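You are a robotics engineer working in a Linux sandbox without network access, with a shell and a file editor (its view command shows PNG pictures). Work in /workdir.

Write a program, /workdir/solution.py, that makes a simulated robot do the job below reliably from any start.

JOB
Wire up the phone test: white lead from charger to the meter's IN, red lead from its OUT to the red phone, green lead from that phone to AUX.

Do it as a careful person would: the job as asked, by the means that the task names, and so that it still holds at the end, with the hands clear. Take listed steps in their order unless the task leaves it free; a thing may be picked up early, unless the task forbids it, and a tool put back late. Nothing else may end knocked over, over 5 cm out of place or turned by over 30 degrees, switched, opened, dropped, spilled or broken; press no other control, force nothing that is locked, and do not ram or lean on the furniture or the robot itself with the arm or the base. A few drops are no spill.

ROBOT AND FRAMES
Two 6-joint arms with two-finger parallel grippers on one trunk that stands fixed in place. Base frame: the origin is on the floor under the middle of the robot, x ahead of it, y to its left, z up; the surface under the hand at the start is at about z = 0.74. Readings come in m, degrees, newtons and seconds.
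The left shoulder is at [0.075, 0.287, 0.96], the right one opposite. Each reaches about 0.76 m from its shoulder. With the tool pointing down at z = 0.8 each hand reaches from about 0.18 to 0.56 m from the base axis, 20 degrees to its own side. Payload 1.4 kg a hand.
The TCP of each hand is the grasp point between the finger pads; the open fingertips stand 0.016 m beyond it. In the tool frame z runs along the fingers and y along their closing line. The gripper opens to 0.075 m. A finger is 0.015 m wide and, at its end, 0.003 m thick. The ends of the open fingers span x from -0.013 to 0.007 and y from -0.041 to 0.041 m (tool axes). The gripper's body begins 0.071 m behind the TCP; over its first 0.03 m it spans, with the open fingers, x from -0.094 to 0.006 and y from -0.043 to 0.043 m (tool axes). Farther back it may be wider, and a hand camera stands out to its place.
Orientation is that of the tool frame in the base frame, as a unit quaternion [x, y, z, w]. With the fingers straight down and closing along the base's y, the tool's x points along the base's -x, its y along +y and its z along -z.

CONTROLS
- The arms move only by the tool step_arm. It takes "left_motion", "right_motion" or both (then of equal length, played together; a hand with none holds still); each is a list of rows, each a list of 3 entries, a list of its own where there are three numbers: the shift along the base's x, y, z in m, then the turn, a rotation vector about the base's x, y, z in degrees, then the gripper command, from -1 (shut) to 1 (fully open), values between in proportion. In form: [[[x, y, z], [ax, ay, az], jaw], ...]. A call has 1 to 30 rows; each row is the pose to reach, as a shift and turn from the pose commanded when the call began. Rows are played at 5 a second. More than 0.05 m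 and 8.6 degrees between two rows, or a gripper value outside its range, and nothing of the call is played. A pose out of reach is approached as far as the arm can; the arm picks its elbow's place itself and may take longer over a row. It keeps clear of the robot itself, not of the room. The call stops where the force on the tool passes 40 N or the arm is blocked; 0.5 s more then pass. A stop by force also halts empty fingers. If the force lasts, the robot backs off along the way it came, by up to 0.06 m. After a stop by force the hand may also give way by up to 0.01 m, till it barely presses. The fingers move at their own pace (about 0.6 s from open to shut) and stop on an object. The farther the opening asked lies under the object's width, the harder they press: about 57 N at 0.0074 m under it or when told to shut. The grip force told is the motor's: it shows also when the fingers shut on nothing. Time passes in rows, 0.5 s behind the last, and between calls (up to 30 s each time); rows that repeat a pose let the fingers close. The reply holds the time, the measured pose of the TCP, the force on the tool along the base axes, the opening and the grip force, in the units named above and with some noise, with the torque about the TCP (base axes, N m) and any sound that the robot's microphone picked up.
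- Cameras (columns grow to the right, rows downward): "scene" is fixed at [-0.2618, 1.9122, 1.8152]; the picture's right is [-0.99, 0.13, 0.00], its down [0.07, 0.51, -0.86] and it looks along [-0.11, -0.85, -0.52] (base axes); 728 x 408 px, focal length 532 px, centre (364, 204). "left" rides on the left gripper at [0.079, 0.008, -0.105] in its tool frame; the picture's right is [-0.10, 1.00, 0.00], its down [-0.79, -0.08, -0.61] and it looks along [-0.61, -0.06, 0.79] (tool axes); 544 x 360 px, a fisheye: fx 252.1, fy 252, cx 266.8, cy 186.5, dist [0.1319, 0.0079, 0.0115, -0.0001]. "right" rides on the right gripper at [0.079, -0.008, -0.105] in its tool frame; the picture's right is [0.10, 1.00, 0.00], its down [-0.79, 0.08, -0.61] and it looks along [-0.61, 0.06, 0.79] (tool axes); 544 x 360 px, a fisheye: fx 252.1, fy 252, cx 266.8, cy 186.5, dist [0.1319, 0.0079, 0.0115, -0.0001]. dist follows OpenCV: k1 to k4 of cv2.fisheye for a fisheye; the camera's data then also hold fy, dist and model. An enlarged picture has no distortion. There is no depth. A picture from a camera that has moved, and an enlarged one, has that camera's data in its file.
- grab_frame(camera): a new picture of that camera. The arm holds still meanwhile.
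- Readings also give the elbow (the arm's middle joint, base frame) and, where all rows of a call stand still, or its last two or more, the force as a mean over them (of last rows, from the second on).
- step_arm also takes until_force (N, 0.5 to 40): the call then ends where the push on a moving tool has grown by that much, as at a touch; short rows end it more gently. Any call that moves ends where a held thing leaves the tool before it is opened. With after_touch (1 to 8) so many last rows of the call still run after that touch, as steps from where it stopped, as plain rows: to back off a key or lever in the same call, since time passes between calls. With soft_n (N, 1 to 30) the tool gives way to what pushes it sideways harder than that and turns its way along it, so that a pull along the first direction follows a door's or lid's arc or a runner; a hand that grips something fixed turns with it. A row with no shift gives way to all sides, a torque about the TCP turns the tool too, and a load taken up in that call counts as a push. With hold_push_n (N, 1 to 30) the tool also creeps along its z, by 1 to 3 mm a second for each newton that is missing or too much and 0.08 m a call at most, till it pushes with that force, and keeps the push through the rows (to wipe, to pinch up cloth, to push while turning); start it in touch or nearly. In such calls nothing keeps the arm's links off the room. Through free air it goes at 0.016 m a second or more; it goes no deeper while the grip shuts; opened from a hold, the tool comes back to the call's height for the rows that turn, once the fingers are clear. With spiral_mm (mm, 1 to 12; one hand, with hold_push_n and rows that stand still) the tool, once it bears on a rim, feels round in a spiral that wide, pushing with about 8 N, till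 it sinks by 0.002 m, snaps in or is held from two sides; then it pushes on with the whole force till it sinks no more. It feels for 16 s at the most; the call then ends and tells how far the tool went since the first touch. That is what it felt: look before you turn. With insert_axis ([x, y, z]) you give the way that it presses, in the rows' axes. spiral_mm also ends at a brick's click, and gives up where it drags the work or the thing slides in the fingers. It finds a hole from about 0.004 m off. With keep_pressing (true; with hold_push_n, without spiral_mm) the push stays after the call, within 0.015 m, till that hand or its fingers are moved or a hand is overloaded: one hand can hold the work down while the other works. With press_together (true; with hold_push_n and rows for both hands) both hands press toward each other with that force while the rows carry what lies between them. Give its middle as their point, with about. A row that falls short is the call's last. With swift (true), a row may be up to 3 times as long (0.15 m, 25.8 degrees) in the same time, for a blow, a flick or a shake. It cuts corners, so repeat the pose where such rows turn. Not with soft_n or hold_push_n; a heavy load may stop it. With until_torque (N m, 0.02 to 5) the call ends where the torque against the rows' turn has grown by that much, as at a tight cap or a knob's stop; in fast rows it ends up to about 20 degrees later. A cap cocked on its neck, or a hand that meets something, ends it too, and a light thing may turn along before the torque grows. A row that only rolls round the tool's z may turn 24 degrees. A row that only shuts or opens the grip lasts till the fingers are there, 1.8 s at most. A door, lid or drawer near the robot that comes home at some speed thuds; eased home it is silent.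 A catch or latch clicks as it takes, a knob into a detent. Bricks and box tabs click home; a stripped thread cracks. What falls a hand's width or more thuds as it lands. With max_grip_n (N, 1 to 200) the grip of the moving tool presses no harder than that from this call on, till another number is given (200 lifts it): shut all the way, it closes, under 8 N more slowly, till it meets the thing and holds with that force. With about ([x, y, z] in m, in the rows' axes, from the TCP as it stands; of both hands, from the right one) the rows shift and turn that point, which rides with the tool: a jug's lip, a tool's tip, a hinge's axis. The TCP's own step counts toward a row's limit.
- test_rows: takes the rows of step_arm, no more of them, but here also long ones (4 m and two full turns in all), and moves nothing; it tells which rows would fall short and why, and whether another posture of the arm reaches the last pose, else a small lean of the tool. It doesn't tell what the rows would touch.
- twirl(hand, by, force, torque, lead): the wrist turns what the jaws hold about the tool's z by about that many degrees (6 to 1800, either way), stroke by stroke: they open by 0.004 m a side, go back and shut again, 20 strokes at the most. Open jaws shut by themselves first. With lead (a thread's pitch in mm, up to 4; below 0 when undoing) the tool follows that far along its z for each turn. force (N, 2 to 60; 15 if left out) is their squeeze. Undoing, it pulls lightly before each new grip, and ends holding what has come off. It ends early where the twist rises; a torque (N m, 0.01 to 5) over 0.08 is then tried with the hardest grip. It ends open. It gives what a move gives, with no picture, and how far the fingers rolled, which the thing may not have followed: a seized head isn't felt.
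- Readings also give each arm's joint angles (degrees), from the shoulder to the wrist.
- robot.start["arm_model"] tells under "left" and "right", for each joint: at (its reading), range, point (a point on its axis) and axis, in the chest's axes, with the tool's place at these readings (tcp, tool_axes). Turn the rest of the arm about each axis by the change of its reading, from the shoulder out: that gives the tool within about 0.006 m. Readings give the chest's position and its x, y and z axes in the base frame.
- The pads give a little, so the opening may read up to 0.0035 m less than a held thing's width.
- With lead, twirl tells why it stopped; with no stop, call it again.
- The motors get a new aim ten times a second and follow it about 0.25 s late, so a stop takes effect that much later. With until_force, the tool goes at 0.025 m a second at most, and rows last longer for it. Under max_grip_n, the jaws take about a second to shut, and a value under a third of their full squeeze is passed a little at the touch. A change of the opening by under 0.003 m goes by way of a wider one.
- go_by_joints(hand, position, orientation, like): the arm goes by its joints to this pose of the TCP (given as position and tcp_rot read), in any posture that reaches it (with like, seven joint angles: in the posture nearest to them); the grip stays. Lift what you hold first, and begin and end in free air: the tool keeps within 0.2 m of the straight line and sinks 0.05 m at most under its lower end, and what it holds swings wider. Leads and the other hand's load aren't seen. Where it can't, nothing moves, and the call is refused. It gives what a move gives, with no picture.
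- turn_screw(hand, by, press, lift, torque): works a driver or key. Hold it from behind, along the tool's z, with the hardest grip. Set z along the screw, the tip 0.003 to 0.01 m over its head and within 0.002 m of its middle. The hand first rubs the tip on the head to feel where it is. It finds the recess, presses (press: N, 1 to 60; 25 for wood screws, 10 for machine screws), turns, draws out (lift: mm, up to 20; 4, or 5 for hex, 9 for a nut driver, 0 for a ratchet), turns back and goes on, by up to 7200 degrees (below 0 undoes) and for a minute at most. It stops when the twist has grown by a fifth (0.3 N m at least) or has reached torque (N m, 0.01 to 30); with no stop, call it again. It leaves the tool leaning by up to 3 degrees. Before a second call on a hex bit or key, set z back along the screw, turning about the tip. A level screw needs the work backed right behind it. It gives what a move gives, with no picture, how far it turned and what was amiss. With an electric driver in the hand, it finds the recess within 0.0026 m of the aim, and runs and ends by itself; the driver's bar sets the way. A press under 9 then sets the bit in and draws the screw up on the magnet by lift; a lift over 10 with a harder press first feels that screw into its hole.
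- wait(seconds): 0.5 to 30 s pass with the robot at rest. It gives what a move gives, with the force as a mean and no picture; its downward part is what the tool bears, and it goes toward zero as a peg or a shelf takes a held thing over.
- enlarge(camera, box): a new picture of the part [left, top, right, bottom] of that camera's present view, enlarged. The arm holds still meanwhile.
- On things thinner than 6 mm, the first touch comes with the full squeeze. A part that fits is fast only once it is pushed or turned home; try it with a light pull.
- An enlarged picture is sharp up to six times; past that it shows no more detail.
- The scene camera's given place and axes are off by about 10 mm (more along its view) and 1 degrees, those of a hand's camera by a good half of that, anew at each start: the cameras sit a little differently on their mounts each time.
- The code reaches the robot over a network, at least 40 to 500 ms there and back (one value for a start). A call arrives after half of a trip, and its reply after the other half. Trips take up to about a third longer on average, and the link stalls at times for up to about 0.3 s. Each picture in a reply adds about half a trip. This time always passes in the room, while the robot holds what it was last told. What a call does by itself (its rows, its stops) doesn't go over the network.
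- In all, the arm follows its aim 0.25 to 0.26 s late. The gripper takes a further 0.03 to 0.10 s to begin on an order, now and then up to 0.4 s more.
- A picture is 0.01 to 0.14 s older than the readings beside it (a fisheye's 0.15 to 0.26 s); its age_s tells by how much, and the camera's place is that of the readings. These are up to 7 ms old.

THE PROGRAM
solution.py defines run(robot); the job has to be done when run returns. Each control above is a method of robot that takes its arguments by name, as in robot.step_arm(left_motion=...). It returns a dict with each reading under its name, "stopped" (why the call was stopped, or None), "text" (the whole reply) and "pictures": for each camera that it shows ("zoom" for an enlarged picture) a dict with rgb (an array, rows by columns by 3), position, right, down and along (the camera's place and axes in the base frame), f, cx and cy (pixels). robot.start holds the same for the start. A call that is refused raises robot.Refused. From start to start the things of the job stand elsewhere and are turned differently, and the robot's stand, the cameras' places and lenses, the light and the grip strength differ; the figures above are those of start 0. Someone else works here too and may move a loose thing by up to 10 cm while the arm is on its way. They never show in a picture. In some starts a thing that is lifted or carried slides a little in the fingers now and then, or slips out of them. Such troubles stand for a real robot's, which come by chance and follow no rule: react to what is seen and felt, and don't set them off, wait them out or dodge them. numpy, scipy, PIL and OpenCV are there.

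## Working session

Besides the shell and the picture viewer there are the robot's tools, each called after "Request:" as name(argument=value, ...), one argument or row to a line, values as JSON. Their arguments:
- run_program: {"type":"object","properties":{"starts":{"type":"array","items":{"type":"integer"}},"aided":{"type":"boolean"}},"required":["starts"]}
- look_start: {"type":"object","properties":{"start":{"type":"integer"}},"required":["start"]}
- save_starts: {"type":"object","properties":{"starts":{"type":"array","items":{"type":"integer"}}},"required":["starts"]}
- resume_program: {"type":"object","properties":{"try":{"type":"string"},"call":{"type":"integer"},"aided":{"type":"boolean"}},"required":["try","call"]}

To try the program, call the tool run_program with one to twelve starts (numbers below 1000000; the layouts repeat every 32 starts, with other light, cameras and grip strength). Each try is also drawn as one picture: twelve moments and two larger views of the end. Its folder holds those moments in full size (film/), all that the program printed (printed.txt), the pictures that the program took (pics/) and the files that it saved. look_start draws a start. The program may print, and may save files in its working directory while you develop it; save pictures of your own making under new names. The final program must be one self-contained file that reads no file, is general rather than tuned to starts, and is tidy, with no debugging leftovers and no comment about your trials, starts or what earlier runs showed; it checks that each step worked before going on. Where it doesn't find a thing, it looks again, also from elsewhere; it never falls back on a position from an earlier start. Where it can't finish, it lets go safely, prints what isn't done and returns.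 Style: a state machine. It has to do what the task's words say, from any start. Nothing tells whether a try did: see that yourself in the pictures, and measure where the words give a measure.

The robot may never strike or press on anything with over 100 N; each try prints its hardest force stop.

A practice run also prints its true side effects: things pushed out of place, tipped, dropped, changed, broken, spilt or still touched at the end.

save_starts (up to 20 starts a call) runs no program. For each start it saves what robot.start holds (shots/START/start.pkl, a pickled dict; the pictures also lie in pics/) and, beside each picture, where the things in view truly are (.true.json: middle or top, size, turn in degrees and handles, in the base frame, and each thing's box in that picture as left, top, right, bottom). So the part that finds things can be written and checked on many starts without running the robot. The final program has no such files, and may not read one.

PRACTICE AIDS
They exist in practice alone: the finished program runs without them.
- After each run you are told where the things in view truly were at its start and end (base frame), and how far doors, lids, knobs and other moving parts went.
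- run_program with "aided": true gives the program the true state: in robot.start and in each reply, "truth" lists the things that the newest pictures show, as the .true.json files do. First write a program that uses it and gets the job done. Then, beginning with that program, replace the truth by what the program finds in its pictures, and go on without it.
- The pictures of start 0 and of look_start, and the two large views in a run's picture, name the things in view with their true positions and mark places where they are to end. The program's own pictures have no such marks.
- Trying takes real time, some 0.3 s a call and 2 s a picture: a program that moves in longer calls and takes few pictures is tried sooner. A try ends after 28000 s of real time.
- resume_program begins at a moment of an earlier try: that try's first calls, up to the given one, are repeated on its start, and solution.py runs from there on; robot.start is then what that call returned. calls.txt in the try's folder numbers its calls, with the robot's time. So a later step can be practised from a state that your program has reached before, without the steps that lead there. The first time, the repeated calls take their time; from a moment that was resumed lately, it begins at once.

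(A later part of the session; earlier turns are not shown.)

```bash
cd /workdir && ls && wc -l src/*.py && cat runs/018_start0/log.txt | head -120
```

```text
ba0.py
ba1.pkl
ba1.py
ba2.pkl
ba2.py
ba3.pkl
ba3.py
ba4.pkl
ba4.py
ba5.pkl
ba5.py
ba6.pkl
ba6.py
ba7.pkl
ba7.py
build.sh
cal_fit.py
dev.py
dev_rec.py
gen_models.py
harvest.py
hys.py
hys2.py
kin.py
lay.py
lf.sh
lg.sh
lib0.py
m1.py
mont.py
pics
pk.py
pp.py
q.py
replay.py
runs
sc.py
scales.pkl
scales_set.py
shots
solution.py
src
src_old1
start0
survey.pkl
t1.py
t_mask.py
t_survey.py
tools.py
view
x_cal.py
x_deck.py
x_hys.py
x_ins.py
x_probe.py
x_q.py
x_run.py
x_side.py
  105 src/a_geom.py
  180 src/b_fit.py
   56 src/c_print.py
  142 src/d_things.py
  187 src/e_hand.py
  186 src/f_see.py
  446 src/g_job.py
 1302 total
4 0 0.3 0.0 0 [-1.8 -1.8 -0.8 -1.3  0.1 -0.1] (array([ 0. ,  2.8, -2.4, -0.4,  0. ,  0. ]), array([-16.8,   1.3,   2. , -10. ,  24. , -27.6]))
5 0 0.3 0.0 1 [ 1.4 -0.2  1.  -0.3  0.  -0. ] 
6 0 0.3 0.0 2 [-0.8  0.1 -0.7  0.1 -0.1 -0.1] 
7 0 0.3 0.0 3 [ 1.  -0.8  1.  -0.1  0.   0. ] 
8 0 0.3 0.0 4 [-0.6  1.6 -1.1  1.3  0.1  0.4] 
9 0 0.3 0.0 0 [0.6 3.5 2.4 0.3 0.1 0. ] 
10 0 0.3 0.0 1 [-0.8 -2.2 -0.3 -1.3 -0.4 -0.3] 
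11 0 0.3 0.0 2 [ 1.9 -0.6  0.6 -0.   0.  -0.1] 
12 0 0.3 0.0 3 [-1.6 -0.4 -0.1  0.   0.2  0. ] 
13 0 0.3 0.0 4 [ 2.4  2.5  1.2  1.2 -0.2  0.4] 
14  on [ 0.3  2.   0.5  0.9 -0.2  0.2]
15  on [ 0.3  2.4  0.3  1.  -0.2  0.2]
16  on [ 0.7  2.8  0.2  1.  -0.2  0.2]
19 0 0.03 0.0 0 [-1.1  1.9 -0.9  0.2  0.   0.2] (array([-1. ,  2. , -2.2, -0.1, -0.4, -1. ]), array([-13.9,   7.2,   3.1,  27.4,   7.3,  22.4]))
20 0 0.03 0.0 1 [ 0.1 -0.3 -0.5  0.2 -0.1  0.4] 
21 0 0.03 0.0 2 [-0.1 -0.5  0.7 -0.1  0.4 -0.2] 
22 0 0.03 0.0 3 [ 0.6  0.6 -0.2 -0.3 -0.4 -0. ] 
23 0 0.03 0.0 4 [-0.7 -0.2 -0.3  0.4  0.1  0.4] 
24 0 0.03 0.0 0 [ 0.2  2.5  2.4 -0.2 -0.2  0.1] 
25 0 0.03 0.0 1 [-0.3 -0.7  0.7 -0.1  0.3 -0.3] 
26 0 0.03 0.0 2 [ 1.  -0.1 -0.8 -0.1 -0.1  0. ] 
27 0 0.03 0.0 3 [0.5 0.4 0.  0.  0.1 0.1] 
28 0 0.03 0.0 4 [-1.8  0.7 -0.3  0.3 -0.2  0. ] 
29  on [-0.2 -1.1  0.   0.2 -0.4 -0.1]
30  on [-1.3 -0.5 -0.2  0.2 -0.2 -0.1]
31  on [-1.6 -0.3  0.4  0.2 -0.4 -0.1]
35 1 -0.05 0.0 0 [ 0.9  0.5  0.9 -0.5 -0.2  0.6] (array([-0.9,  2.1, -2.5,  0.1, -0.4, -0.8]), array([ -4. ,   1.3,   7.5,  10.4, -36.2, -25.4]))
36 1 -0.05 0.0 1 [ 0.2  0.6 -1.7 -0.1  0.2 -0.1] 
37 1 -0.05 0.0 2 [-0.4 -0.5  1.3  0.2 -0.4 -0.3] 
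38 1 -0.05 0.0 3 [ 0.  -0.3 -0.4 -0.1 -0.1  0. ] 
39 1 -0.05 0.0 4 [ 0.3 -0.   0.3  0.2  0.2 -0.1] 
40 1 -0.05 0.0 0 [ 0.7  1.7  1.4 -0.1 -0.2  0. ] 
41 1 -0.05 0.0 1 [-0.1 -0.2 -0.1 -0.   0.4  0.3] 
42 1 -0.05 0.0 2 [ 0.8 -0.2  0.3  0.  -0.2  0. ] 
43 1 -0.05 0.0 3 [-0.9  0.   0.5 -0.1 -0.2 -0.2] 
44 1 -0.05 0.0 4 [-0.7  0.8 -1.1  0.2  0.2  0.2] 
45  on [-1.3  0.5 -1.3  0.2  0.3  0.2]
46  on [-1.3  1.4 -0.2  0.2  0.3  0.2]
47  on [-1.1  1.2 -0.6  0.1  0.3  0.1]
50 1 -0.25 0.0 0 [ 0.   0.6 -0.6 -0.4 -0.1  0.4] (array([-0.4,  2.7, -2.4, -0.4, -0.2, -0.3]), array([-16.6,  -1.4,   2.2, -14.1,  19.7, -27.3]))
51 1 -0.25 0.0 1 [-0.3 -0.7  0.3 -0.1  0.  -0.1] 
52 1 -0.25 0.0 2 [0.5 0.4 0.3 0.4 0.1 0. ] 
53 1 -0.25 0.0 3 [ 0.1  0.2  0.4 -0.1 -0.1  0. ] 
54 1 -0.25 0.0 4 [-0.9 -0.2 -0.5 -0.1  0.  -0.1] 
55 1 -0.25 0.0 0 [ 1.4  2.   2.   0.2 -0.2  0.2] 
56 1 -0.25 0.0 1 [-0.7  0.1 -0.1 -0.2  0.4 -0.2] 
57 1 -0.25 0.0 2 [ 0.5 -0.4 -0.3  0.1 -0.1 -0. ] 
58 1 -0.25 0.0 3 [-1.3  0.4 -0.8 -0.1  0.1  0.1] 
59 1 -0.25 0.0 4 [ 1.8  0.3  1.2  0.1 -0.4  0.1] 
60  on [ 1.3  0.6  1.8  0.1 -0.4  0.1]
61  on [ 0.6  0.5  1.3  0.1 -0.4 -0. ]
62  on [-0.2  0.4  0.5  0.1 -0.2 -0. ]
```

```bash
cd /workdir && cat src/a_geom.py src/b_fit.py
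```

```text
import cv2
import numpy as np
from scipy.optimize import least_squares
from scipy.spatial.transform import Rotation

MM = 1e-3
DEG = np.pi / 180


# ---------------------------------------------------------------- rigid poses

def pose(position=(0, 0, 0), rotation=None):
    """A 4 x 4 pose from a position and a rotation matrix."""
    out = np.eye(4)
    out[:3, 3] = position
    if rotation is not None:
        out[:3, :3] = rotation
    return out


def shift(x=0.0, y=0.0, z=0.0):
    return pose((x, y, z))


def turn(yaw=0.0, pitch=0.0, roll=0.0):
    """A turn in radians; a positive pitch dips the x axis."""
    return pose(rotation=Rotation.from_euler("ZYX", [yaw, pitch, roll]).as_matrix())


def from_vector(vector):
    return pose(vector[:3], Rotation.from_rotvec(vector[3:]).as_matrix())


def to_vector(place):
    return np.r_[place[:3, 3], Rotation.from_matrix(place[:3, :3]).as_rotvec()]


def inverse(place):
    return pose(-place[:3, :3].T @ place[:3, 3], place[:3, :3].T)


def carry(place, points):
    return np.asarray(points, float) @ place[:3, :3].T + place[:3, 3]


def angles(place):
    """Yaw, pitch and roll of a pose."""
    return Rotation.from_matrix(place[:3, :3]).as_euler("ZYX")


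def unit(vectors):
    return vectors / np.maximum(np.linalg.norm(vectors, axis=-1, keepdims=True), 1e-12)


def spread(length, angle):
    """One value for each of the three shifts, another for each of the three turns."""
    return np.repeat([length, angle], 3)


def upright(place, height):
    """A pose set level, at a given height."""
    return pose((*place[:2, 3], height)) @ turn(angles(place)[0])


# ---------------------------------------------------------------- pictures

class Picture:
    """One picture, its lens, and the camera's pose in the base frame."""

    def __init__(self, data):
        self.rgb = np.asarray(data["rgb"], np.float32)
        self.height, self.width = self.rgb.shape[:2]
        self.focal = np.array([data["f"], data.get("fy", data["f"])])
        self.centre = np.array([data["cx"], data["cy"]]) - 0.5
        self.dist = data["dist"] if data.get("model") == "fisheye" else None
        axes = np.array([data["right"], data["down"], data["along"]]).T
        self.told = pose(data["position"], Rotation.from_matrix(axes).as_matrix())
        self.place = self.told

    def pixels(self, points):
        """Pixels of points given in the camera's frame."""
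        points = np.asarray(points, float)
        if self.dist is None:
            return points[..., :2] / np.maximum(points[..., 2:], 1e-3) * self.focal + self.centre
        radius = np.maximum(np.linalg.norm(points[..., :2], axis=-1, keepdims=True), 1e-9)
        angle = np.arctan2(radius, points[..., 2:])
        bent = angle * np.polyval([*self.dist[::-1], 1], angle ** 2)
        return points[..., :2] * bent / radius * self.focal + self.centre

    def rays(self, pixels):
        """Unit rays, in the camera's frame, through pixels of an enlarged picture."""
        flat = (np.asarray(pixels, float) - self.centre) / self.focal
        return unit(np.concatenate([flat, np.ones_like(flat[..., :1])], axis=-1))

    def holds(self, pixels, margin=2):
        return np.all((pixels > margin) & (pixels < [self.width - 1 - margin, self.height - 1 - margin]), axis=-1)


def sample(image, pixels):
    """Interpolated values at a two-dimensional array of pixels."""
    return cv2.remap(image, pixels.astype(np.float32), None, cv2.INTER_LINEAR, borderMode=cv2.BORDER_REPLICATE)


def blur(image, sigma):
    return cv2.GaussianBlur(image, (0, 0), sigma)


# ---------------------------------------------------------------- fitting outlines to pictures

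BRIGHT = (0.5, 0.4, 0.1)


class Edges:
    """Points on a thing's edges, their tangents, and the colour that lies to the left of each tangent."""

    def __init__(self, points, tangents, colours, weights=1.0):
        self.points = np.asarray(points, float)
        self.tangents = np.asarray(tangents, float)
        self.colours = np.broadcast_to(np.asarray(colours, float), self.points.shape)
        self.weights = np.broadcast_to(np.asarray(weights, float), len(self.points))

    @staticmethod
    def along(corners, step, colour=BRIGHT, weight=1.0, closed=True):
        corners = np.asarray(corners, float)
        ends = np.roll(corners, -1, axis=0) if closed else corners[1:]
        points, tangents = [], []
        for start, end in zip(corners, ends):
            count = max(1, int(round(np.linalg.norm(end - start) / step)))
            points += [start + (end - start) * (k + 0.5) / count for k in range(count)]
            tangents += [unit(end - start)] * count
        return Edges(points, tangents, colour, weight)

    @staticmethod
    def join(parts):
        return Edges(*(np.concatenate([getattr(part, name) for part in parts])
                       for name in ("points", "tangents", "colours", "weights")))

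    def only(self, keep):
        return Edges(self.points[keep], self.tangents[keep], self.colours[keep], self.weights[keep])

    def drawn(self, picture, place):
        """Pixels and picture normals of the edge points for a pose in the camera's frame."""
        pixels = picture.pixels(carry(place, self.points))
        ahead = unit(picture.pixels(carry(place, self.points + self.tangents * 0.1 * MM)) - pixels)
        return pixels, np.stack([ahead[:, 1], -ahead[:, 0]], axis=1)


def find_edges(image, pixels, normals, colours, reach):
    """Offset along each normal to the best step of the expected colour, and that step's height."""
    steps = np.arange(-np.ceil(reach) - 2, np.ceil(reach) + 3)
    profile = sample(image, pixels[:, None] + steps[:, None] * normals[:, None])
    slope = (profile[:, 2:] - profile[:, :-2]) / 2
    height = np.where(colours.any(axis=1)[:, None], np.einsum("nsc,nc->ns", slope, colours),
                      np.linalg.norm(slope, axis=2) / 1.7)
    before, middle, after = height[:, :-2], height[:, 1:-1], height[:, 2:]
    peaks = np.where((middle >= before) & (middle > after), np.maximum(middle, 0), 0)
    best = np.argmax(np.sqrt(peaks) * np.exp(-0.5 * (steps[2:-2] / reach) ** 2), axis=1)
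    rows = np.arange(len(best))
    bend = np.minimum((before - 2 * middle + after)[rows, best], -1e-6)
    fraction = np.clip(0.5 * (before - after)[rows, best] / bend, -0.5, 0.5)
    return steps[2:-2][best] + fraction, peaks[rows, best]


class Fit:
    """A fitted pose, the share of the visible edge points that agree with it, and their number."""

    def __init__(self, place, share=0.0, count=0):
        self.place, self.share, self.count = place, share, count


def fit_pose(picture, outline, guess, spread, reaches, hidden=None, prior=None):
    """Draw an outline onto the picture's edges; spread is the prior's width along and about the thing's axes."""
    place, fit = guess, Fit(guess)
    prior = guess if prior is None else prior
    probes = [from_vector(step) for step in np.eye(6) * 1e-5]
    for reach in reaches:
        edges = outline(place)
        pixels, normals = edges.drawn(picture, place)
        seen = picture.holds(pixels, reach)
        if hidden is not None:
            seen &= ~hidden(carry(place, edges.points))
        if seen.sum() < 8:
            return Fit(place)
        edges, pixels, normals = edges.only(seen), pixels[seen], normals[seen]
        image = blur(picture.rgb, float(np.clip(reach / 6, 0.6, 1.5)))
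        offsets, heights = find_edges(image, pixels, normals, edges.colours, reach)
        found = pixels + offsets[:, None] * normals
        trust = np.clip((heights - 1.0) / 3.0, 0, 1)
        for width in (1.0, 0.7, 0.5, 0.5):
            now = picture.pixels(carry(place, edges.points))
            misses = np.sum((found - now) * normals, axis=1)
            slopes = np.stack([np.sum((picture.pixels(carry(place @ probe, edges.points)) - now) * normals, axis=1)
                               for probe in probes], axis=1) / 1e-5
            weights = edges.weights * trust / (1 + (misses / (width * reach / 2)) ** 2) ** 2 / max(reach / 2, 1) ** 2
            stiffness = 1 / np.asarray(spread) ** 2
            matrix = slopes.T @ (slopes * weights[:, None]) + np.diag(stiffness)
            pull = slopes.T @ (misses * weights) + stiffness * to_vector(inverse(place) @ prior)
            place = place @ from_vector(np.linalg.solve(matrix, pull))
        agree = (np.abs(misses) < max(1.0, reach / 2)) & (trust > 0.3)
        fit = Fit(place, float(np.average(agree, weights=edges.weights)), int(agree.sum()))
    return fit


def slide_outline(picture, outline, guesses, radius, hidden=None):
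    """Slide each guess's outline over the picture; gives the best pose and its score from 0 to 1."""
    smooth, fields = blur(picture.rgb, 0.8), {}
    best, best_score = guesses[0], 0.0
    for guess in guesses:
        edges = outline(guess)
        pixels, normals = edges.drawn(picture, guess)
        seen = picture.holds(pixels, -radius / 2) & edges.colours.any(axis=1)
        if hidden is not None:
            seen &= ~hidden(carry(guess, edges.points))
        if seen.sum() < max(8, 0.2 * len(seen)):
            continue
        cells = np.round(pixels[seen]).astype(int)
        low, high = cells.min(axis=0), cells.max(axis=0) + 1
        scores, pad = 0, 2 * radius
        for colour in np.unique(edges.colours[seen], axis=0):
            if tuple(colour) not in fields:
                image = smooth @ colour.astype(np.float32)
                slope = np.dstack([cv2.Sobel(image, -1, 1, 0), cv2.Sobel(image, -1, 0, 1)]) / 8
                slope /= np.linalg.norm(slope, axis=2, keepdims=True) + 2.5
                fields[tuple(colour)] = np.pad(slope, ((pad, pad), (pad, pad), (0, 0)))
            own = np.all(edges.colours[seen] == colour, axis=1)
            stamp = np.zeros((*(high - low)[::-1], 2), np.float32)
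            np.add.at(stamp, tuple((cells[own] - low).T[::-1]), (normals * edges.weights[:, None])[seen][own])
            window = fields[tuple(colour)][low[1] + radius:high[1] + 3 * radius, low[0] + radius:high[0] + 3 * radius]
            scores = scores + cv2.matchTemplate(window, stamp, cv2.TM_CCORR)
        _, score, _, cell = cv2.minMaxLoc(scores)
        score /= edges.weights[seen].sum() if hidden is not None else edges.weights.sum()
        if score > best_score:
            middle = pixels[seen].mean(axis=0)
            before, after = picture.rays([middle, middle + cell - radius])
            best, best_score = from_vector(np.r_[0, 0, 0, np.cross(before, after)]) @ guess, score
    return best, best_score


def hull_order(corners, place):
    """The corners of a convex body that make its outline, in order, and their places in a unit picture."""
    seen = carry(place, corners)
    flat = seen[:, :2] / np.maximum(seen[:, 2:], 1e-3)
    order = cv2.convexHull((flat * 1000).astype(np.float32), clockwise=True, returnPoints=False)[:, 0]
    return order, flat[order]


def silhouette(corners, place, step, colour, weight=1.0):
    """Evenly spaced edge points on the outline of a convex body; step is an angle as seen by the camera."""
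    order, flat = hull_order(corners, place)
    lengths = np.linalg.norm(np.roll(flat, -1, axis=0) - flat, axis=1)
    ends = np.cumsum(lengths)
    at = np.arange(step / 2, ends[-1], step)
    side = np.searchsorted(ends, at)
    start, run = corners[order][side], (np.roll(corners[order], -1, axis=0) - corners[order])[side]
    return Edges(start + run * (1 - (ends[side] - at) / lengths[side])[:, None], unit(run), colour, weight)


def covers(corners, place, points, margin=0.0):
    """Which points of the camera's frame lie on the picture of a convex body, widened by an angle."""
    _, flat = hull_order(corners, place)
    run = unit(np.roll(flat, -1, axis=0) - flat)
    offsets = (points[:, :2] / np.maximum(points[:, 2:], 1e-3))[:, None] - flat
    return np.all(offsets[..., 0] * run[:, 1] - offsets[..., 1] * run[:, 0] > -margin, axis=1)


def block(low, high, radius=0.0):
    """Corners of a box with rounded edges, from measures in millimetres."""
    low, high = np.asarray(low, float), np.asarray(high, float)
    if radius:
        ball = unit(np.array([(a, b, c) for a in (0, 1, 2) for b in (0, 1, 2) for c in (0, 1, 2) if max(a, b, c) == 2], float))
    else:
        ball = np.zeros((1, 3))
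    signs = [np.array((a, b, c)) for a in (-1, 1) for b in (-1, 1) for c in (-1, 1)]
    return np.concatenate([np.where(sign > 0, high, low) + sign * radius * (ball - 1) for sign in signs]) * MM


def lathe(*rings):
    """Corners of a round body along x, from (x, radius) pairs in millimetres."""
    around = np.arange(24) * np.pi / 12
    return np.array([(x, r * np.cos(a), r * np.sin(a)) for x, r in rings for a in around]) * MM


def wedge(*sections):
    """Corners of a flat body along x, from (x, width, height) triples in millimetres."""
    return np.array([(x, a * w, b * h) for x, w, h in sections for a in (-0.5, 0.5) for b in (-0.5, 0.5)]) * MM
```

```bash
cd /workdir && cat src/c_print.py src/d_things.py src/e_hand.py
```

```text
# ---------------------------------------------------------------- what the things look like

# Letters on the devices' faces: outlines as y,z in tenths of a millimetre from the first socket.
CHARGER_PRINT = """
239,256 225,254 214,248 207,239 207,235 218,232 230,243 244,244 253,240 260,229 261,217 260,206 256,199 250,193
241,190 231,191 224,195 217,204 205,200 211,188 225,180 243,178 255,180 267,189 274,199 277,215 274,234 267,247
253,254 / 178,254 178,226 176,224 146,224 144,226 144,254 131,255 129,253 129,180 144,180 144,210 146,212 177,212
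178,210 178,181 180,180 194,181 193,255 / 92,212 89,210 72,210 70,214 81,241 / 20,223 18,219 -6,219 -11,222 -16,227
-16,236 -9,242 17,243 19,241 / -77,257 -93,256 -103,252 -111,245 -114,237 -103,234 -101,234 -96,240 -88,244 -72,244
-63,237 -58,224 -58,212 -61,202 -66,195 -76,191 -94,192 -103,198 -103,205 -101,207 -84,208 -85,220 -116,220 -117,193
-110,186 -96,180 -77,178 -63,181 -51,190 -45,200 -43,211 -43,229 -49,244 -63,254 / -192,255 -191,243 -150,243 -147,241
-148,225 -188,224 -188,214 -186,212 -148,212 -147,195 -149,192 -193,192 -194,180 -132,181 -133,255 / -221,222 -223,220
-246,220 -253,223 -256,229 -255,237 -249,242 -224,243 -221,242 / 74,255 71,253 46,184 46,180 59,180 67,198 95,197
103,180 117,180 90,254 / -10,255 -21,251 -27,245 -31,236 -31,226 -27,218 -17,211 -16,208 -33,183 -33,180 -17,180
-1,206 4,208 18,206 20,180 35,181 34,254 / -249,255 -258,253 -268,247 -272,236 -270,224 -267,218 -256,209 -274,183
-273,180 -259,181 -239,208 -223,208 -221,205 -221,181 -206,181 -206,255 / 98,-176 73,-243 70,-246 43,-177 41,-175
32,-176 65,-258 74,-258 77,-256 109,-178 108,-175 / -155,-222 -157,-224 -183,-224 -185,-223 -173,-188 -169,-185 /
158,-175 155,-177 156,-184 190,-184 193,-187 194,-207 192,-209 180,-206 166,-207 155,-215 151,-223 150,-233 153,-245
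159,-253 166,-257 174,-260 191,-258 200,-253 204,-247 206,-242 204,-240 198,-240 189,-250 181,-252 173,-252 164,-246
160,-235 163,-221 172,-214 182,-213 195,-219 204,-218 201,-176 / -74,-173 -84,-177 -91,-183 -94,-193 -92,-206 -81,-216
-89,-220 -95,-226 -97,-233 -96,-242 -90,-253 -75,-259 -62,-259 -51,-255 -44,-249 -41,-240 -42,-237 -49,-236 -57,-249
-66,-252 -78,-250 -85,-243 -86,-231 -80,-224 -71,-221 -62,-221 -60,-218 -61,-212 -74,-211 -83,-204 -84,-192 -81,-185
-74,-181 -64,-180 -56,-185 -51,-194 -42,-194 -44,-186 -50,-178 -64,-173 / -177,-175 -209,-256 -202,-258 -198,-255
-191,-237 -187,-233 -153,-233 -149,-237 -142,-256 -134,-258 -131,-256 -164,-175"""
METER_PRINT = """
30,262 30,113 32,111 56,111 59,112 59,250 59,262 54,264 / -13,262 -24,207 -27,200 -29,262 -55,264 -57,262 -57,113
-55,111 -37,111 -27,112 -17,167 -13,175 -11,166 -11,112 -7,110 17,112 18,261 15,264 / -436,234 -434,229 -434,165
-435,144 -438,139 -443,138 -447,142 -449,148 -449,229 -448,234 -442,238 / -449,265 -464,260 -473,251 -479,233 -478,143
-475,132 -469,122 -461,115 -449,111 -434,111 -420,116 -410,127 -405,145 -406,239 -410,249 -417,258 -433,265 / -517,263
-519,262 -519,144 -525,138 -531,139 -535,146 -535,262 -561,264 -563,262 -563,142 -556,124 -549,117 -540,112 -520,111
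-510,114 -500,121 -493,132 -491,144 -491,259 -493,263 / -634,263 -636,261 -635,236 -619,235 -617,233 -617,115 -616,113
-591,113 -588,116 -589,232 -587,235 -571,237 -570,260 -573,263 / 45,-215 44,-267 38,-276 31,-279 19,-278 11,-271
9,-263 9,-218 6,-214 -6,-215 -6,-265 -3,-276 3,-283 15,-289 31,-290 46,-286 54,-279 59,-266 59,-217 57,-214 / -44,-213
-61,-213 -71,-217 -77,-222 -80,-229 -76,-231 -67,-232 -62,-227 -54,-224 -40,-226 -36,-231 -36,-237 -40,-241 -70,-249
-79,-256 -82,-265 -82,-273 -79,-280 -73,-285 -60,-290 -41,-290 -27,-285 -20,-277 -18,-270 -30,-268 -40,-277 -50,-279
-61,-277 -68,-271 -67,-265 -63,-260 -35,-253 -24,-246 -21,-237 -21,-228 -25,-221 -32,-216 / -110,-243 -114,-245
-135,-245 -142,-239 -141,-230 -135,-227 -115,-226 -110,-228 / -110,-272 -113,-277 -136,-277 -142,-274 -146,-269
-146,-262 -139,-257 -115,-256 -110,-259 / -138,-215 -148,-218 -155,-223 -157,-235 -154,-242 -148,-250 -160,-260
-161,-270 -159,-278 -154,-284 -139,-289 -95,-288 -95,-217 -97,-215 / -223,-214 -227,-217 -241,-263 -244,-265 -246,-261
-261,-217 -263,-214 -280,-215 -282,-226 -281,-288 -272,-289 -269,-287 -268,-237 -265,-240 -249,-288 -243,-289
-238,-286 -221,-237 -219,-242 -219,-286 -217,-288 -207,-288 -205,-286 -206,-216 / -353,-214 -355,-216 -354,-226
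-316,-226 -311,-228 -311,-242 -314,-245 -350,-245 -352,-247 -352,-255 -348,-257 -314,-256 -311,-260 -311,-273
-314,-277 -355,-277 -358,-279 -356,-288 -301,-289 -297,-287 -296,-218 -298,-215 / -428,-215 -427,-226 -407,-226
-404,-228 -403,-288 -396,-289 -389,-287 -388,-228 -384,-226 -364,-226 -364,-214 / -493,-214 -495,-216 -496,-223
-494,-226 -456,-226 -452,-228 -452,-241 -454,-245 -490,-245 -492,-247 -492,-255 -488,-257 -454,-256 -452,-263
-452,-275 -454,-276 -497,-277 -498,-288 -438,-288 -437,-218 -439,-215 / -527,-246 -530,-250 -552,-250 -558,-247
-562,-241 -561,-232 -555,-227 -532,-226 -528,-228 / -558,-215 -567,-218 -574,-224 -577,-231 -577,-242 -573,-251
-564,-258 -562,-261 -579,-286 -579,-289 -564,-288 -549,-265 -544,-261 -531,-261 -528,-263 -526,-289 -512,-287
-513,-215"""
SPEAKER_PRINT = """
96,225 94,224 83,192 84,189 106,189 108,190 / 106,244 109,240 140,152 138,150 122,151 112,172 80,173 77,171 68,150
51,150 51,155 83,242 86,244 / 36,244 38,241 38,181 36,172 31,162 20,152 4,149 -15,150 -31,156 -38,164 -44,177 -44,242
-41,244 -24,243 -24,187 -22,175 -13,166 2,164 12,169 18,180 19,242 21,244 / -57,244 -84,203 -85,199 -56,155 -55,150
-74,150 -95,185 -98,186 -122,151 -140,150 -139,155 -111,199 -112,203 -137,240 -137,243 -119,244 -98,213 -76,244"""


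# ---------------------------------------------------------------- the things of the job

TABLE_Z = 0.74
SOCKET_Z = TABLE_Z + 40 * MM
DECK_X, DECK_Z, SHOULDER_X = 0.158, 0.845, 0.11
RED, GREEN, WHITE = (1.0, -0.5, -0.5), (-0.5, 1.0, -0.5), (0.1, 0.3, 0.6)
YELLOW, DARK, STEEL, ANY = (0.6, 0.3, -0.9), (-0.4, -0.4, -0.2), (0.0, 0.6, 0.4), (0.0, 0.0, 0.0)


def stroke(corners, colour=BRIGHT, closed=True):
    """Edge points along corners given in millimetres."""
    return Edges.along(np.asarray(corners, float) * MM, 0.9 * MM, colour, closed=closed)


def letters(text):
    shapes = [np.array([pair.split(",") for pair in shape.split()], float) / 10 for shape in text.split("/")]
    return [stroke(np.insert(shape, 0, 0, axis=1)) for shape in shapes]


def slot(y, width, height, colour=BRIGHT, turning=1):
    """The border of a rectangle on a face; the colour lies outside it, or inside with turning -1."""
    return stroke([(0, y + a * width / 2, b * height / 2) for a, b in ((1, 1), (-1, 1), (-1, -1), (1, -1))][::turning], colour)


def oval(y, z, across, up, colour=BRIGHT, turning=1):
    around = np.linspace(0, 2 * np.pi * turning, 24 if across < 10 else 60, endpoint=False)
    return stroke(np.c_[0 * around, y + across * np.cos(around), z + up * np.sin(around)], colour)


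class Look:
    """A bolted-down device: x runs into its face, y to the left, z up, from its first socket."""

    def __init__(self, scale, low, high, colour, marks):
        self.low, self.high = np.array(low) * MM * scale, np.array(high) * MM * scale
        self.corners = block(low, high, 2.0) * scale
        self.colour, self.marks = colour, Edges.join(marks)
        self.marks.points *= scale
        self.scale = scale

    def fine(self, place):
        return self.marks

    def coarse(self, place):
        if self.colour is None:
            return self.marks
        return Edges.join([self.marks, silhouette(self.corners, place, 0.003, self.colour)])


LOOKS = {
    "charger": Look(1.045, (0, -35.3, -36), (95, 35.3, 34), WHITE, letters(CHARGER_PRINT) + [slot(0, 12.8, 5.5)]),
    "meter": Look(1.048, (0, -73, -36), (82, 21, 34), YELLOW,
                  letters(METER_PRINT) + [slot(0, 9.2, 3.4), slot(-51.9, 12.8, 5.4)]),
    "phone": Look(1.034, (0, -44, -36), (150, 37, 8), None, [
        slot(0, 9.1, 3.4), slot(0, 10.7, 5.0, STEEL, -1), oval(-28, 0, 2.1, 2.1), oval(-28, 0, 2.9, 2.9, STEEL, -1),
        stroke([(0.3, 24, -3.6), (0.3, -32, -3.6)], RED, False), stroke([(2.7, -31, 4.4), (2.7, 23, 4.4)], RED, False),
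        stroke([(10, 30.9, 4.4), (87, 30.9, 4.4)], RED, False), stroke([(87, -38.6, 4.4), (10, -38.6, 4.4)], RED, False),
        stroke([(58.3, 12.4, 5), (36.6, 10.9, 5), (39.3, -27.8, 5), (61, -26.3, 5)]),
        stroke([(30.3, -32, -38.3), (30.3, 20, -38.3)], BRIGHT, False)]),
    "speaker": Look(1.052, (0, -92, -36), (66, 23, 43), DARK, letters(SPEAKER_PRINT) + [
        oval(0, 0, 2.05, 2.05), oval(0, 0, 2.9, 2.9, turning=-1), oval(-56.2, 2.6, 26.7, 28.8),
        oval(-56.2, 2.6, 28.6, 30.7, turning=-1), stroke([(0, -57, -35.9), (0, 19, -35.9)], BRIGHT, False)]),
}


class Shape:
    """A plug: x runs along it to its tip, from the middle of its body's front."""

    def __init__(self, name, size, body, metal, sleeve):
        self.name, self.body, self.metal, self.sleeve = name, body, metal, sleeve
        self.length, self.width, self.height = np.array(size) * MM
        self.reach = metal[:, 0].max()
        self.cord = lathe((sleeve[:, 0].min() / MM, 2), (sleeve[:, 0].min() / MM - 30, 2))

    def outline(self, place, colour):
        parts = []
        for corners, shade, weight, nearer in ((self.body, colour, 1.0, (self.sleeve, self.cord)),
                                               (self.sleeve, colour, 0.5, (self.body, self.cord))):
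            edges = silhouette(corners, place, 0.003, shade, weight)
            points = carry(place, edges.points)
            parts.append(edges.only(~np.any([covers(other, place, points, 0.003) for other in nearer], axis=0)))
        return Edges.join(parts)


WIDE = Shape("wide plug", (28, 16, 9), block((-28, -8, -4.5), (0, 8, 4.5), 2.0),
             wedge((0, 12, 4.6), (7.1, 12, 4.6), (9.1, 10.7, 1.5)), lathe((-28, 3.35), (-37, 2.55)))
SMALL = Shape("small plug", (25.7, 12.4, 7.9), block((-25.7, -6.2, -3.95), (0, 6.2, 3.95), 2.0),
              wedge((0, 8.3, 2.4), (4.6, 8.3, 2.4), (6.5, 7, 1)), lathe((-25.7, 3.35), (-35.9, 2.45)))
JACK = Shape("jack plug", (25.6, 8.8, 8.8), lathe((0, 4.1), (-0.3, 4.38), (-25.3, 4.38), (-25.6, 4.1)),
             lathe((0, 1.75), (11.8, 1.75), (13.3, 1.1), (14, 0.2)), lathe((-25.6, 3.3), (-34.7, 2.55)))
CORD_WIDTH = 4 * MM


class Link:
    """A plug and the socket where it belongs; offset is that socket's y on its device."""

    def __init__(self, lead, colour, shape, device, offset, socket):
        self.colour, self.shape, self.device, self.offset = colour, shape, device, offset * MM
        self.name = f"the {lead} lead's {shape.name} in {socket}"

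    def outline(self, place):
        return self.shape.outline(place, self.colour)


LINKS = [Link("white", WHITE, WIDE, "charger", 0, "the charger"),
         Link("white", WHITE, SMALL, "meter", 0, "the meter's IN"),
         Link("red", RED, WIDE, "meter", -54.4, "the meter's OUT"),
         Link("red", RED, SMALL, "phone", 0, "the red phone"),
         Link("green", GREEN, JACK, "phone", -28.95, "the red phone"),
         Link("green", GREEN, JACK, "speaker", 0, "AUX")]


class Bench:
    """The devices as far as they are found, and the plugs that sit in them."""

    def __init__(self):
        self.devices, self.plugged = {}, []

    def socket(self, link):
        return self.devices[link.device] @ shift(y=link.offset)

    def front(self, y):
        """The x of the row of faces at a given y."""
        places = sorted((place[1, 3], place[0, 3]) for place in self.devices.values())
        return np.interp(y, *zip(*places))

    def bodies(self):
        """Corners of the convex things that stand over the bench."""
        return ([carry(place, LOOKS[name].corners) for name, place in self.devices.items()]
                + [carry(self.socket(link), part) for link in self.plugged for part in (link.shape.body, link.shape.sleeve)])

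    def clear(self, points, margin):
        """Whether points keep off the devices, the plugs in them and the robot's own deck and shoulders."""
        boxes = [(place, LOOKS[name].low, LOOKS[name].high) for name, place in self.devices.items()]
        boxes += [(self.socket(link), np.array([-40, -6, -40]) * MM, np.array([0, 6, 4]) * MM) for link in self.plugged]
        boxes += [(np.eye(4), -np.ones(3), np.array(high)) for high in ((DECK_X, 1, DECK_Z), (SHOULDER_X, 1, 1))]
        for place, low, high in boxes:
            local = carry(inverse(place), points)
            if np.all((local > low - margin) & (local < high + margin), axis=1).any():
                return False
        return True


# ---------------------------------------------------------------- the hands

JOINTS = [0, 1, 3, 4, 5, 6]
JOINT_STIFFNESS = np.array([338.0, 250.0, 250.0, 13.0, 15.0, 13.0])
FULL_OPENING = 0.075
FINGERS_DOWN = pose(rotation=np.diag([-1.0, 1.0, -1.0]))
HEEL = np.array([7.0, 0.0, 16.0]) * MM
FINGER_TIP = ((16, -3.9, 7, 2.7), (14, -5.6, 7, 3.2), (-9, -25.5, 6.5, 7.4))
FINGER_ROOT = ((-9, -25.5, 6.5, 7.4), (-40, -63, 6.5, 22), (-62, -90, 6.5, 28))
PALM = block((-94, -48, -90), (6.5, 48, -60))
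CAMERA_CASE = block((58, -30, -147), (118, 30, -87), 29)


class Setback(Exception):
    """A step did not go as it should."""


def finger(side, opening, sections):
    """Corners of a piece of a finger, from (z, front x, back x, thickness) in the tool's frame."""
    return np.array([(x, side * (opening / MM / 2 + y), z) for z, front, back, thickness in sections
                     for x, y in ((front, 0), (back - 0.5, 0), (back, thickness), ((front + back) / 2, thickness))]) * MM


def gripper(opening):
    """The convex pieces of the gripper."""
    return [finger(side, opening, part) for side in (-1, 1) for part in (FINGER_TIP, FINGER_ROOT)] + [PALM]


def hand_points(opening):
    """Points all over the gripper and its camera, in the tool's frame."""
    parts = np.linspace(0, 0.5, 6)[:, None, None, None]
    clouds = [(piece + parts * (piece[:, None] - piece)).reshape(-1, 3) for piece in gripper(opening)]
    return np.concatenate(clouds + [CAMERA_CASE])


def stance(position, yaw=0.0, tilt=0.0):
    """A tool pose with the fingers tilted forward from straight down."""
    return pose(position) @ turn(yaw, -tilt) @ FINGERS_DOWN


def between(start, end, part):
    swing = Rotation.from_matrix(end[:3, :3] @ start[:3, :3].T).as_rotvec()
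    return pose(start[:3, 3] + part * (end[:3, 3] - start[:3, 3]),
                Rotation.from_rotvec(part * swing).as_matrix() @ start[:3, :3])


def difference(start, end):
    """Shift and rotation vector, in the base's axes, that lead from one pose to another."""
    return np.r_[end[:3, 3] - start[:3, 3], Rotation.from_matrix(end[:3, :3] @ start[:3, :3].T).as_rotvec()]


def moved(place, step):
    """A pose after a shift and a turn about its own origin, in the base's axes."""
    return pose(place[:3, 3] + step[:3], Rotation.from_rotvec(step[3:]).as_matrix() @ place[:3, :3])


class Arm:
    """The kinematics of one arm."""

    def __init__(self, start, side):
        model = start["arm_model"][side]
        chest = pose(start["chest position"], np.array(start["chest axes"]).T)
        self.at = np.radians(model["at"])[JOINTS]
        self.limits = np.radians(model["range"])[JOINTS]
        self.points = carry(chest, model["point"])[JOINTS]
        self.axes = unit(np.array(model["axis"])[JOINTS] @ chest[:3, :3].T)
        self.tool = chest @ pose(model["tcp"], Rotation.from_matrix(np.array(model["tool_axes"]).T).as_matrix())

    def forward(self, joints):
        """The tool's pose and the Jacobian."""
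        chain, points, axes = np.eye(4), [], []
        for point, axis, angle in zip(self.points, self.axes, joints - self.at):
            points.append(carry(chain, point))
            axes.append(chain[:3, :3] @ axis)
            chain = chain @ pose(point, Rotation.from_rotvec(axis * angle).as_matrix()) @ pose(-point)
        tool = chain @ self.tool
        return tool, np.c_[np.cross(axes, tool[:3, 3] - np.array(points)), axes].T

    def solve(self, goal, joints):
        """Joint angles for a pose, near the given ones; None if it is out of reach."""
        for _ in range(30):
            tool, jacobian = self.forward(joints)
            miss = difference(tool, goal)
            if np.abs(miss).max() < 1e-4:
                inside = (joints > self.limits[:, 0] + 2 * DEG) & (joints < self.limits[:, 1] - 2 * DEG)
                return joints if inside.all() else None
            step = np.linalg.solve(jacobian.T @ jacobian + 1e-4 * np.eye(6), jacobian.T @ miss)
            joints = joints + step / max(1.0, np.abs(step).max() / 0.4)
        return None


class Hand:
    """One arm with its gripper and camera. Poses are true ones: the readings with their known error taken out."""

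    def __init__(self, robot, side):
        self.robot, self.side, self.arm = robot, side, Arm(robot.start, side)
        self.sign = 1 if side == "left" else -1
        self.heard = ""
        self.note(robot.start)
        self.aim, self.opening = self.read, FULL_OPENING
        self.lens = Picture(robot.start["pictures"][side])
        self.mount = self.told_mount = inverse(self.read) @ self.lens.told
        self.error = np.eye(4)

    def note(self, reply):
        self.read = pose(reply[self.side + "_position"], Rotation.from_quat(reply[self.side + "_tcp_rot"]).as_matrix())
        self.joints = np.radians(reply[self.side + "_joint angles"])[JOINTS]
        self.width = reply[self.side + "_width"]
        self.force = np.array(reply.get(self.side + "_mean force", reply[self.side + "_ft_force"]))
        self.heard += str(reply.get("heard", ""))

    @property
    def place(self):
        return self.read @ self.error

    @property
    def camera(self):
        return self.place @ self.mount

    def reaches(self, *goals):
        """Whether the arm can go through these poses."""
        joints = self.joints
        for goal in goals:
            joints = self.arm.solve(goal @ inverse(self.error), joints)
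            if joints is None:
                return False
        return True

    def drive(self, aims, step=0.03, rest=2, opening=None):
        """Lead the motors' aim through poses, by rows no longer than step."""
        self.opening = self.opening if opening is None else opening
        path = [self.aim]
        for aim in aims:
            start, change = path[-1], difference(path[-1], aim)
            count = int(max(np.linalg.norm(change[:3]) / step, np.linalg.norm(change[3:]) / (7 * DEG))) + 1
            path += [between(start, aim, (k + 1) / count) for k in range(count)]
        path = path[1:] + path[-1:] * rest
        for first in range(0, len(path), 30):
            changes = [difference(self.aim, aim) for aim in path[first:first + 30]]
            rows = [[change[:3].tolist(), np.degrees(change[3:]).tolist(), 2 * self.opening / FULL_OPENING - 1]
                    for change in changes]
            reply = self.robot.step_arm(**{self.side + "_motion": rows})
            self.note(reply)
            if reply["stopped"] or "out of reach" in reply["text"]:
                self.aim = self.read
                raise Setback(reply["stopped"] or "a pose is out of reach")
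            self.aim = path[first + len(rows) - 1]

    def go(self, *goals, **options):
        """Move through poses by what the readings lack of them, which also takes up the joints' sag."""
        self.aim = self.read
        self.drive([goal @ inverse(self.error) for goal in goals], **options)

    def nudge(self, step, rest=1):
        """Move the motors' aim on by a shift and a turn in the base's axes."""
        self.drive([moved(self.aim, step)], rest=rest)

    def grip(self, opening):
        self.drive([], rest=4, opening=opening)

    def spring(self, point, force):
        """The change of aim with which the soft joints press at a point with a force, and the tool does not turn."""
        tool, jacobian = self.arm.forward(self.joints)
        wrench = np.r_[force, np.cross(point - self.place[:3, 3], force)]
        return difference(tool, self.arm.forward(self.joints + jacobian.T @ wrench / JOINT_STIFFNESS)[0])

    def anchor(self, seen, known):
        """Correct the readings so that a thing seen from the camera lies at its known pose."""
        self.error = inverse(self.read) @ known @ inverse(seen) @ inverse(self.mount)

    def look(self, point, radius):
        """An enlarged picture round a point of the base frame; radius is an angle."""
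        middle = self.lens.pixels(carry(inverse(self.camera), point))
        half = np.clip(radius * self.lens.focal[0], 45, 170)
        middle = np.clip(middle, half, [self.lens.width - half, self.lens.height - half])
        reply = self.robot.enlarge(camera=self.side, box=[int(v) for v in (*(middle - half), *(middle + half))])
        self.heard += str(reply.get("heard", ""))
        picture = Picture(reply["pictures"]["zoom"])
        self.read = picture.told @ inverse(self.told_mount)
        picture.place = self.camera
        return picture

    def hides(self, points, margin=0.006):
        """Which points of the camera's frame lie behind the fingers or the gripper's body."""
        return np.any([covers(piece, inverse(self.mount), points, margin) for piece in gripper(self.width)], axis=0)
```

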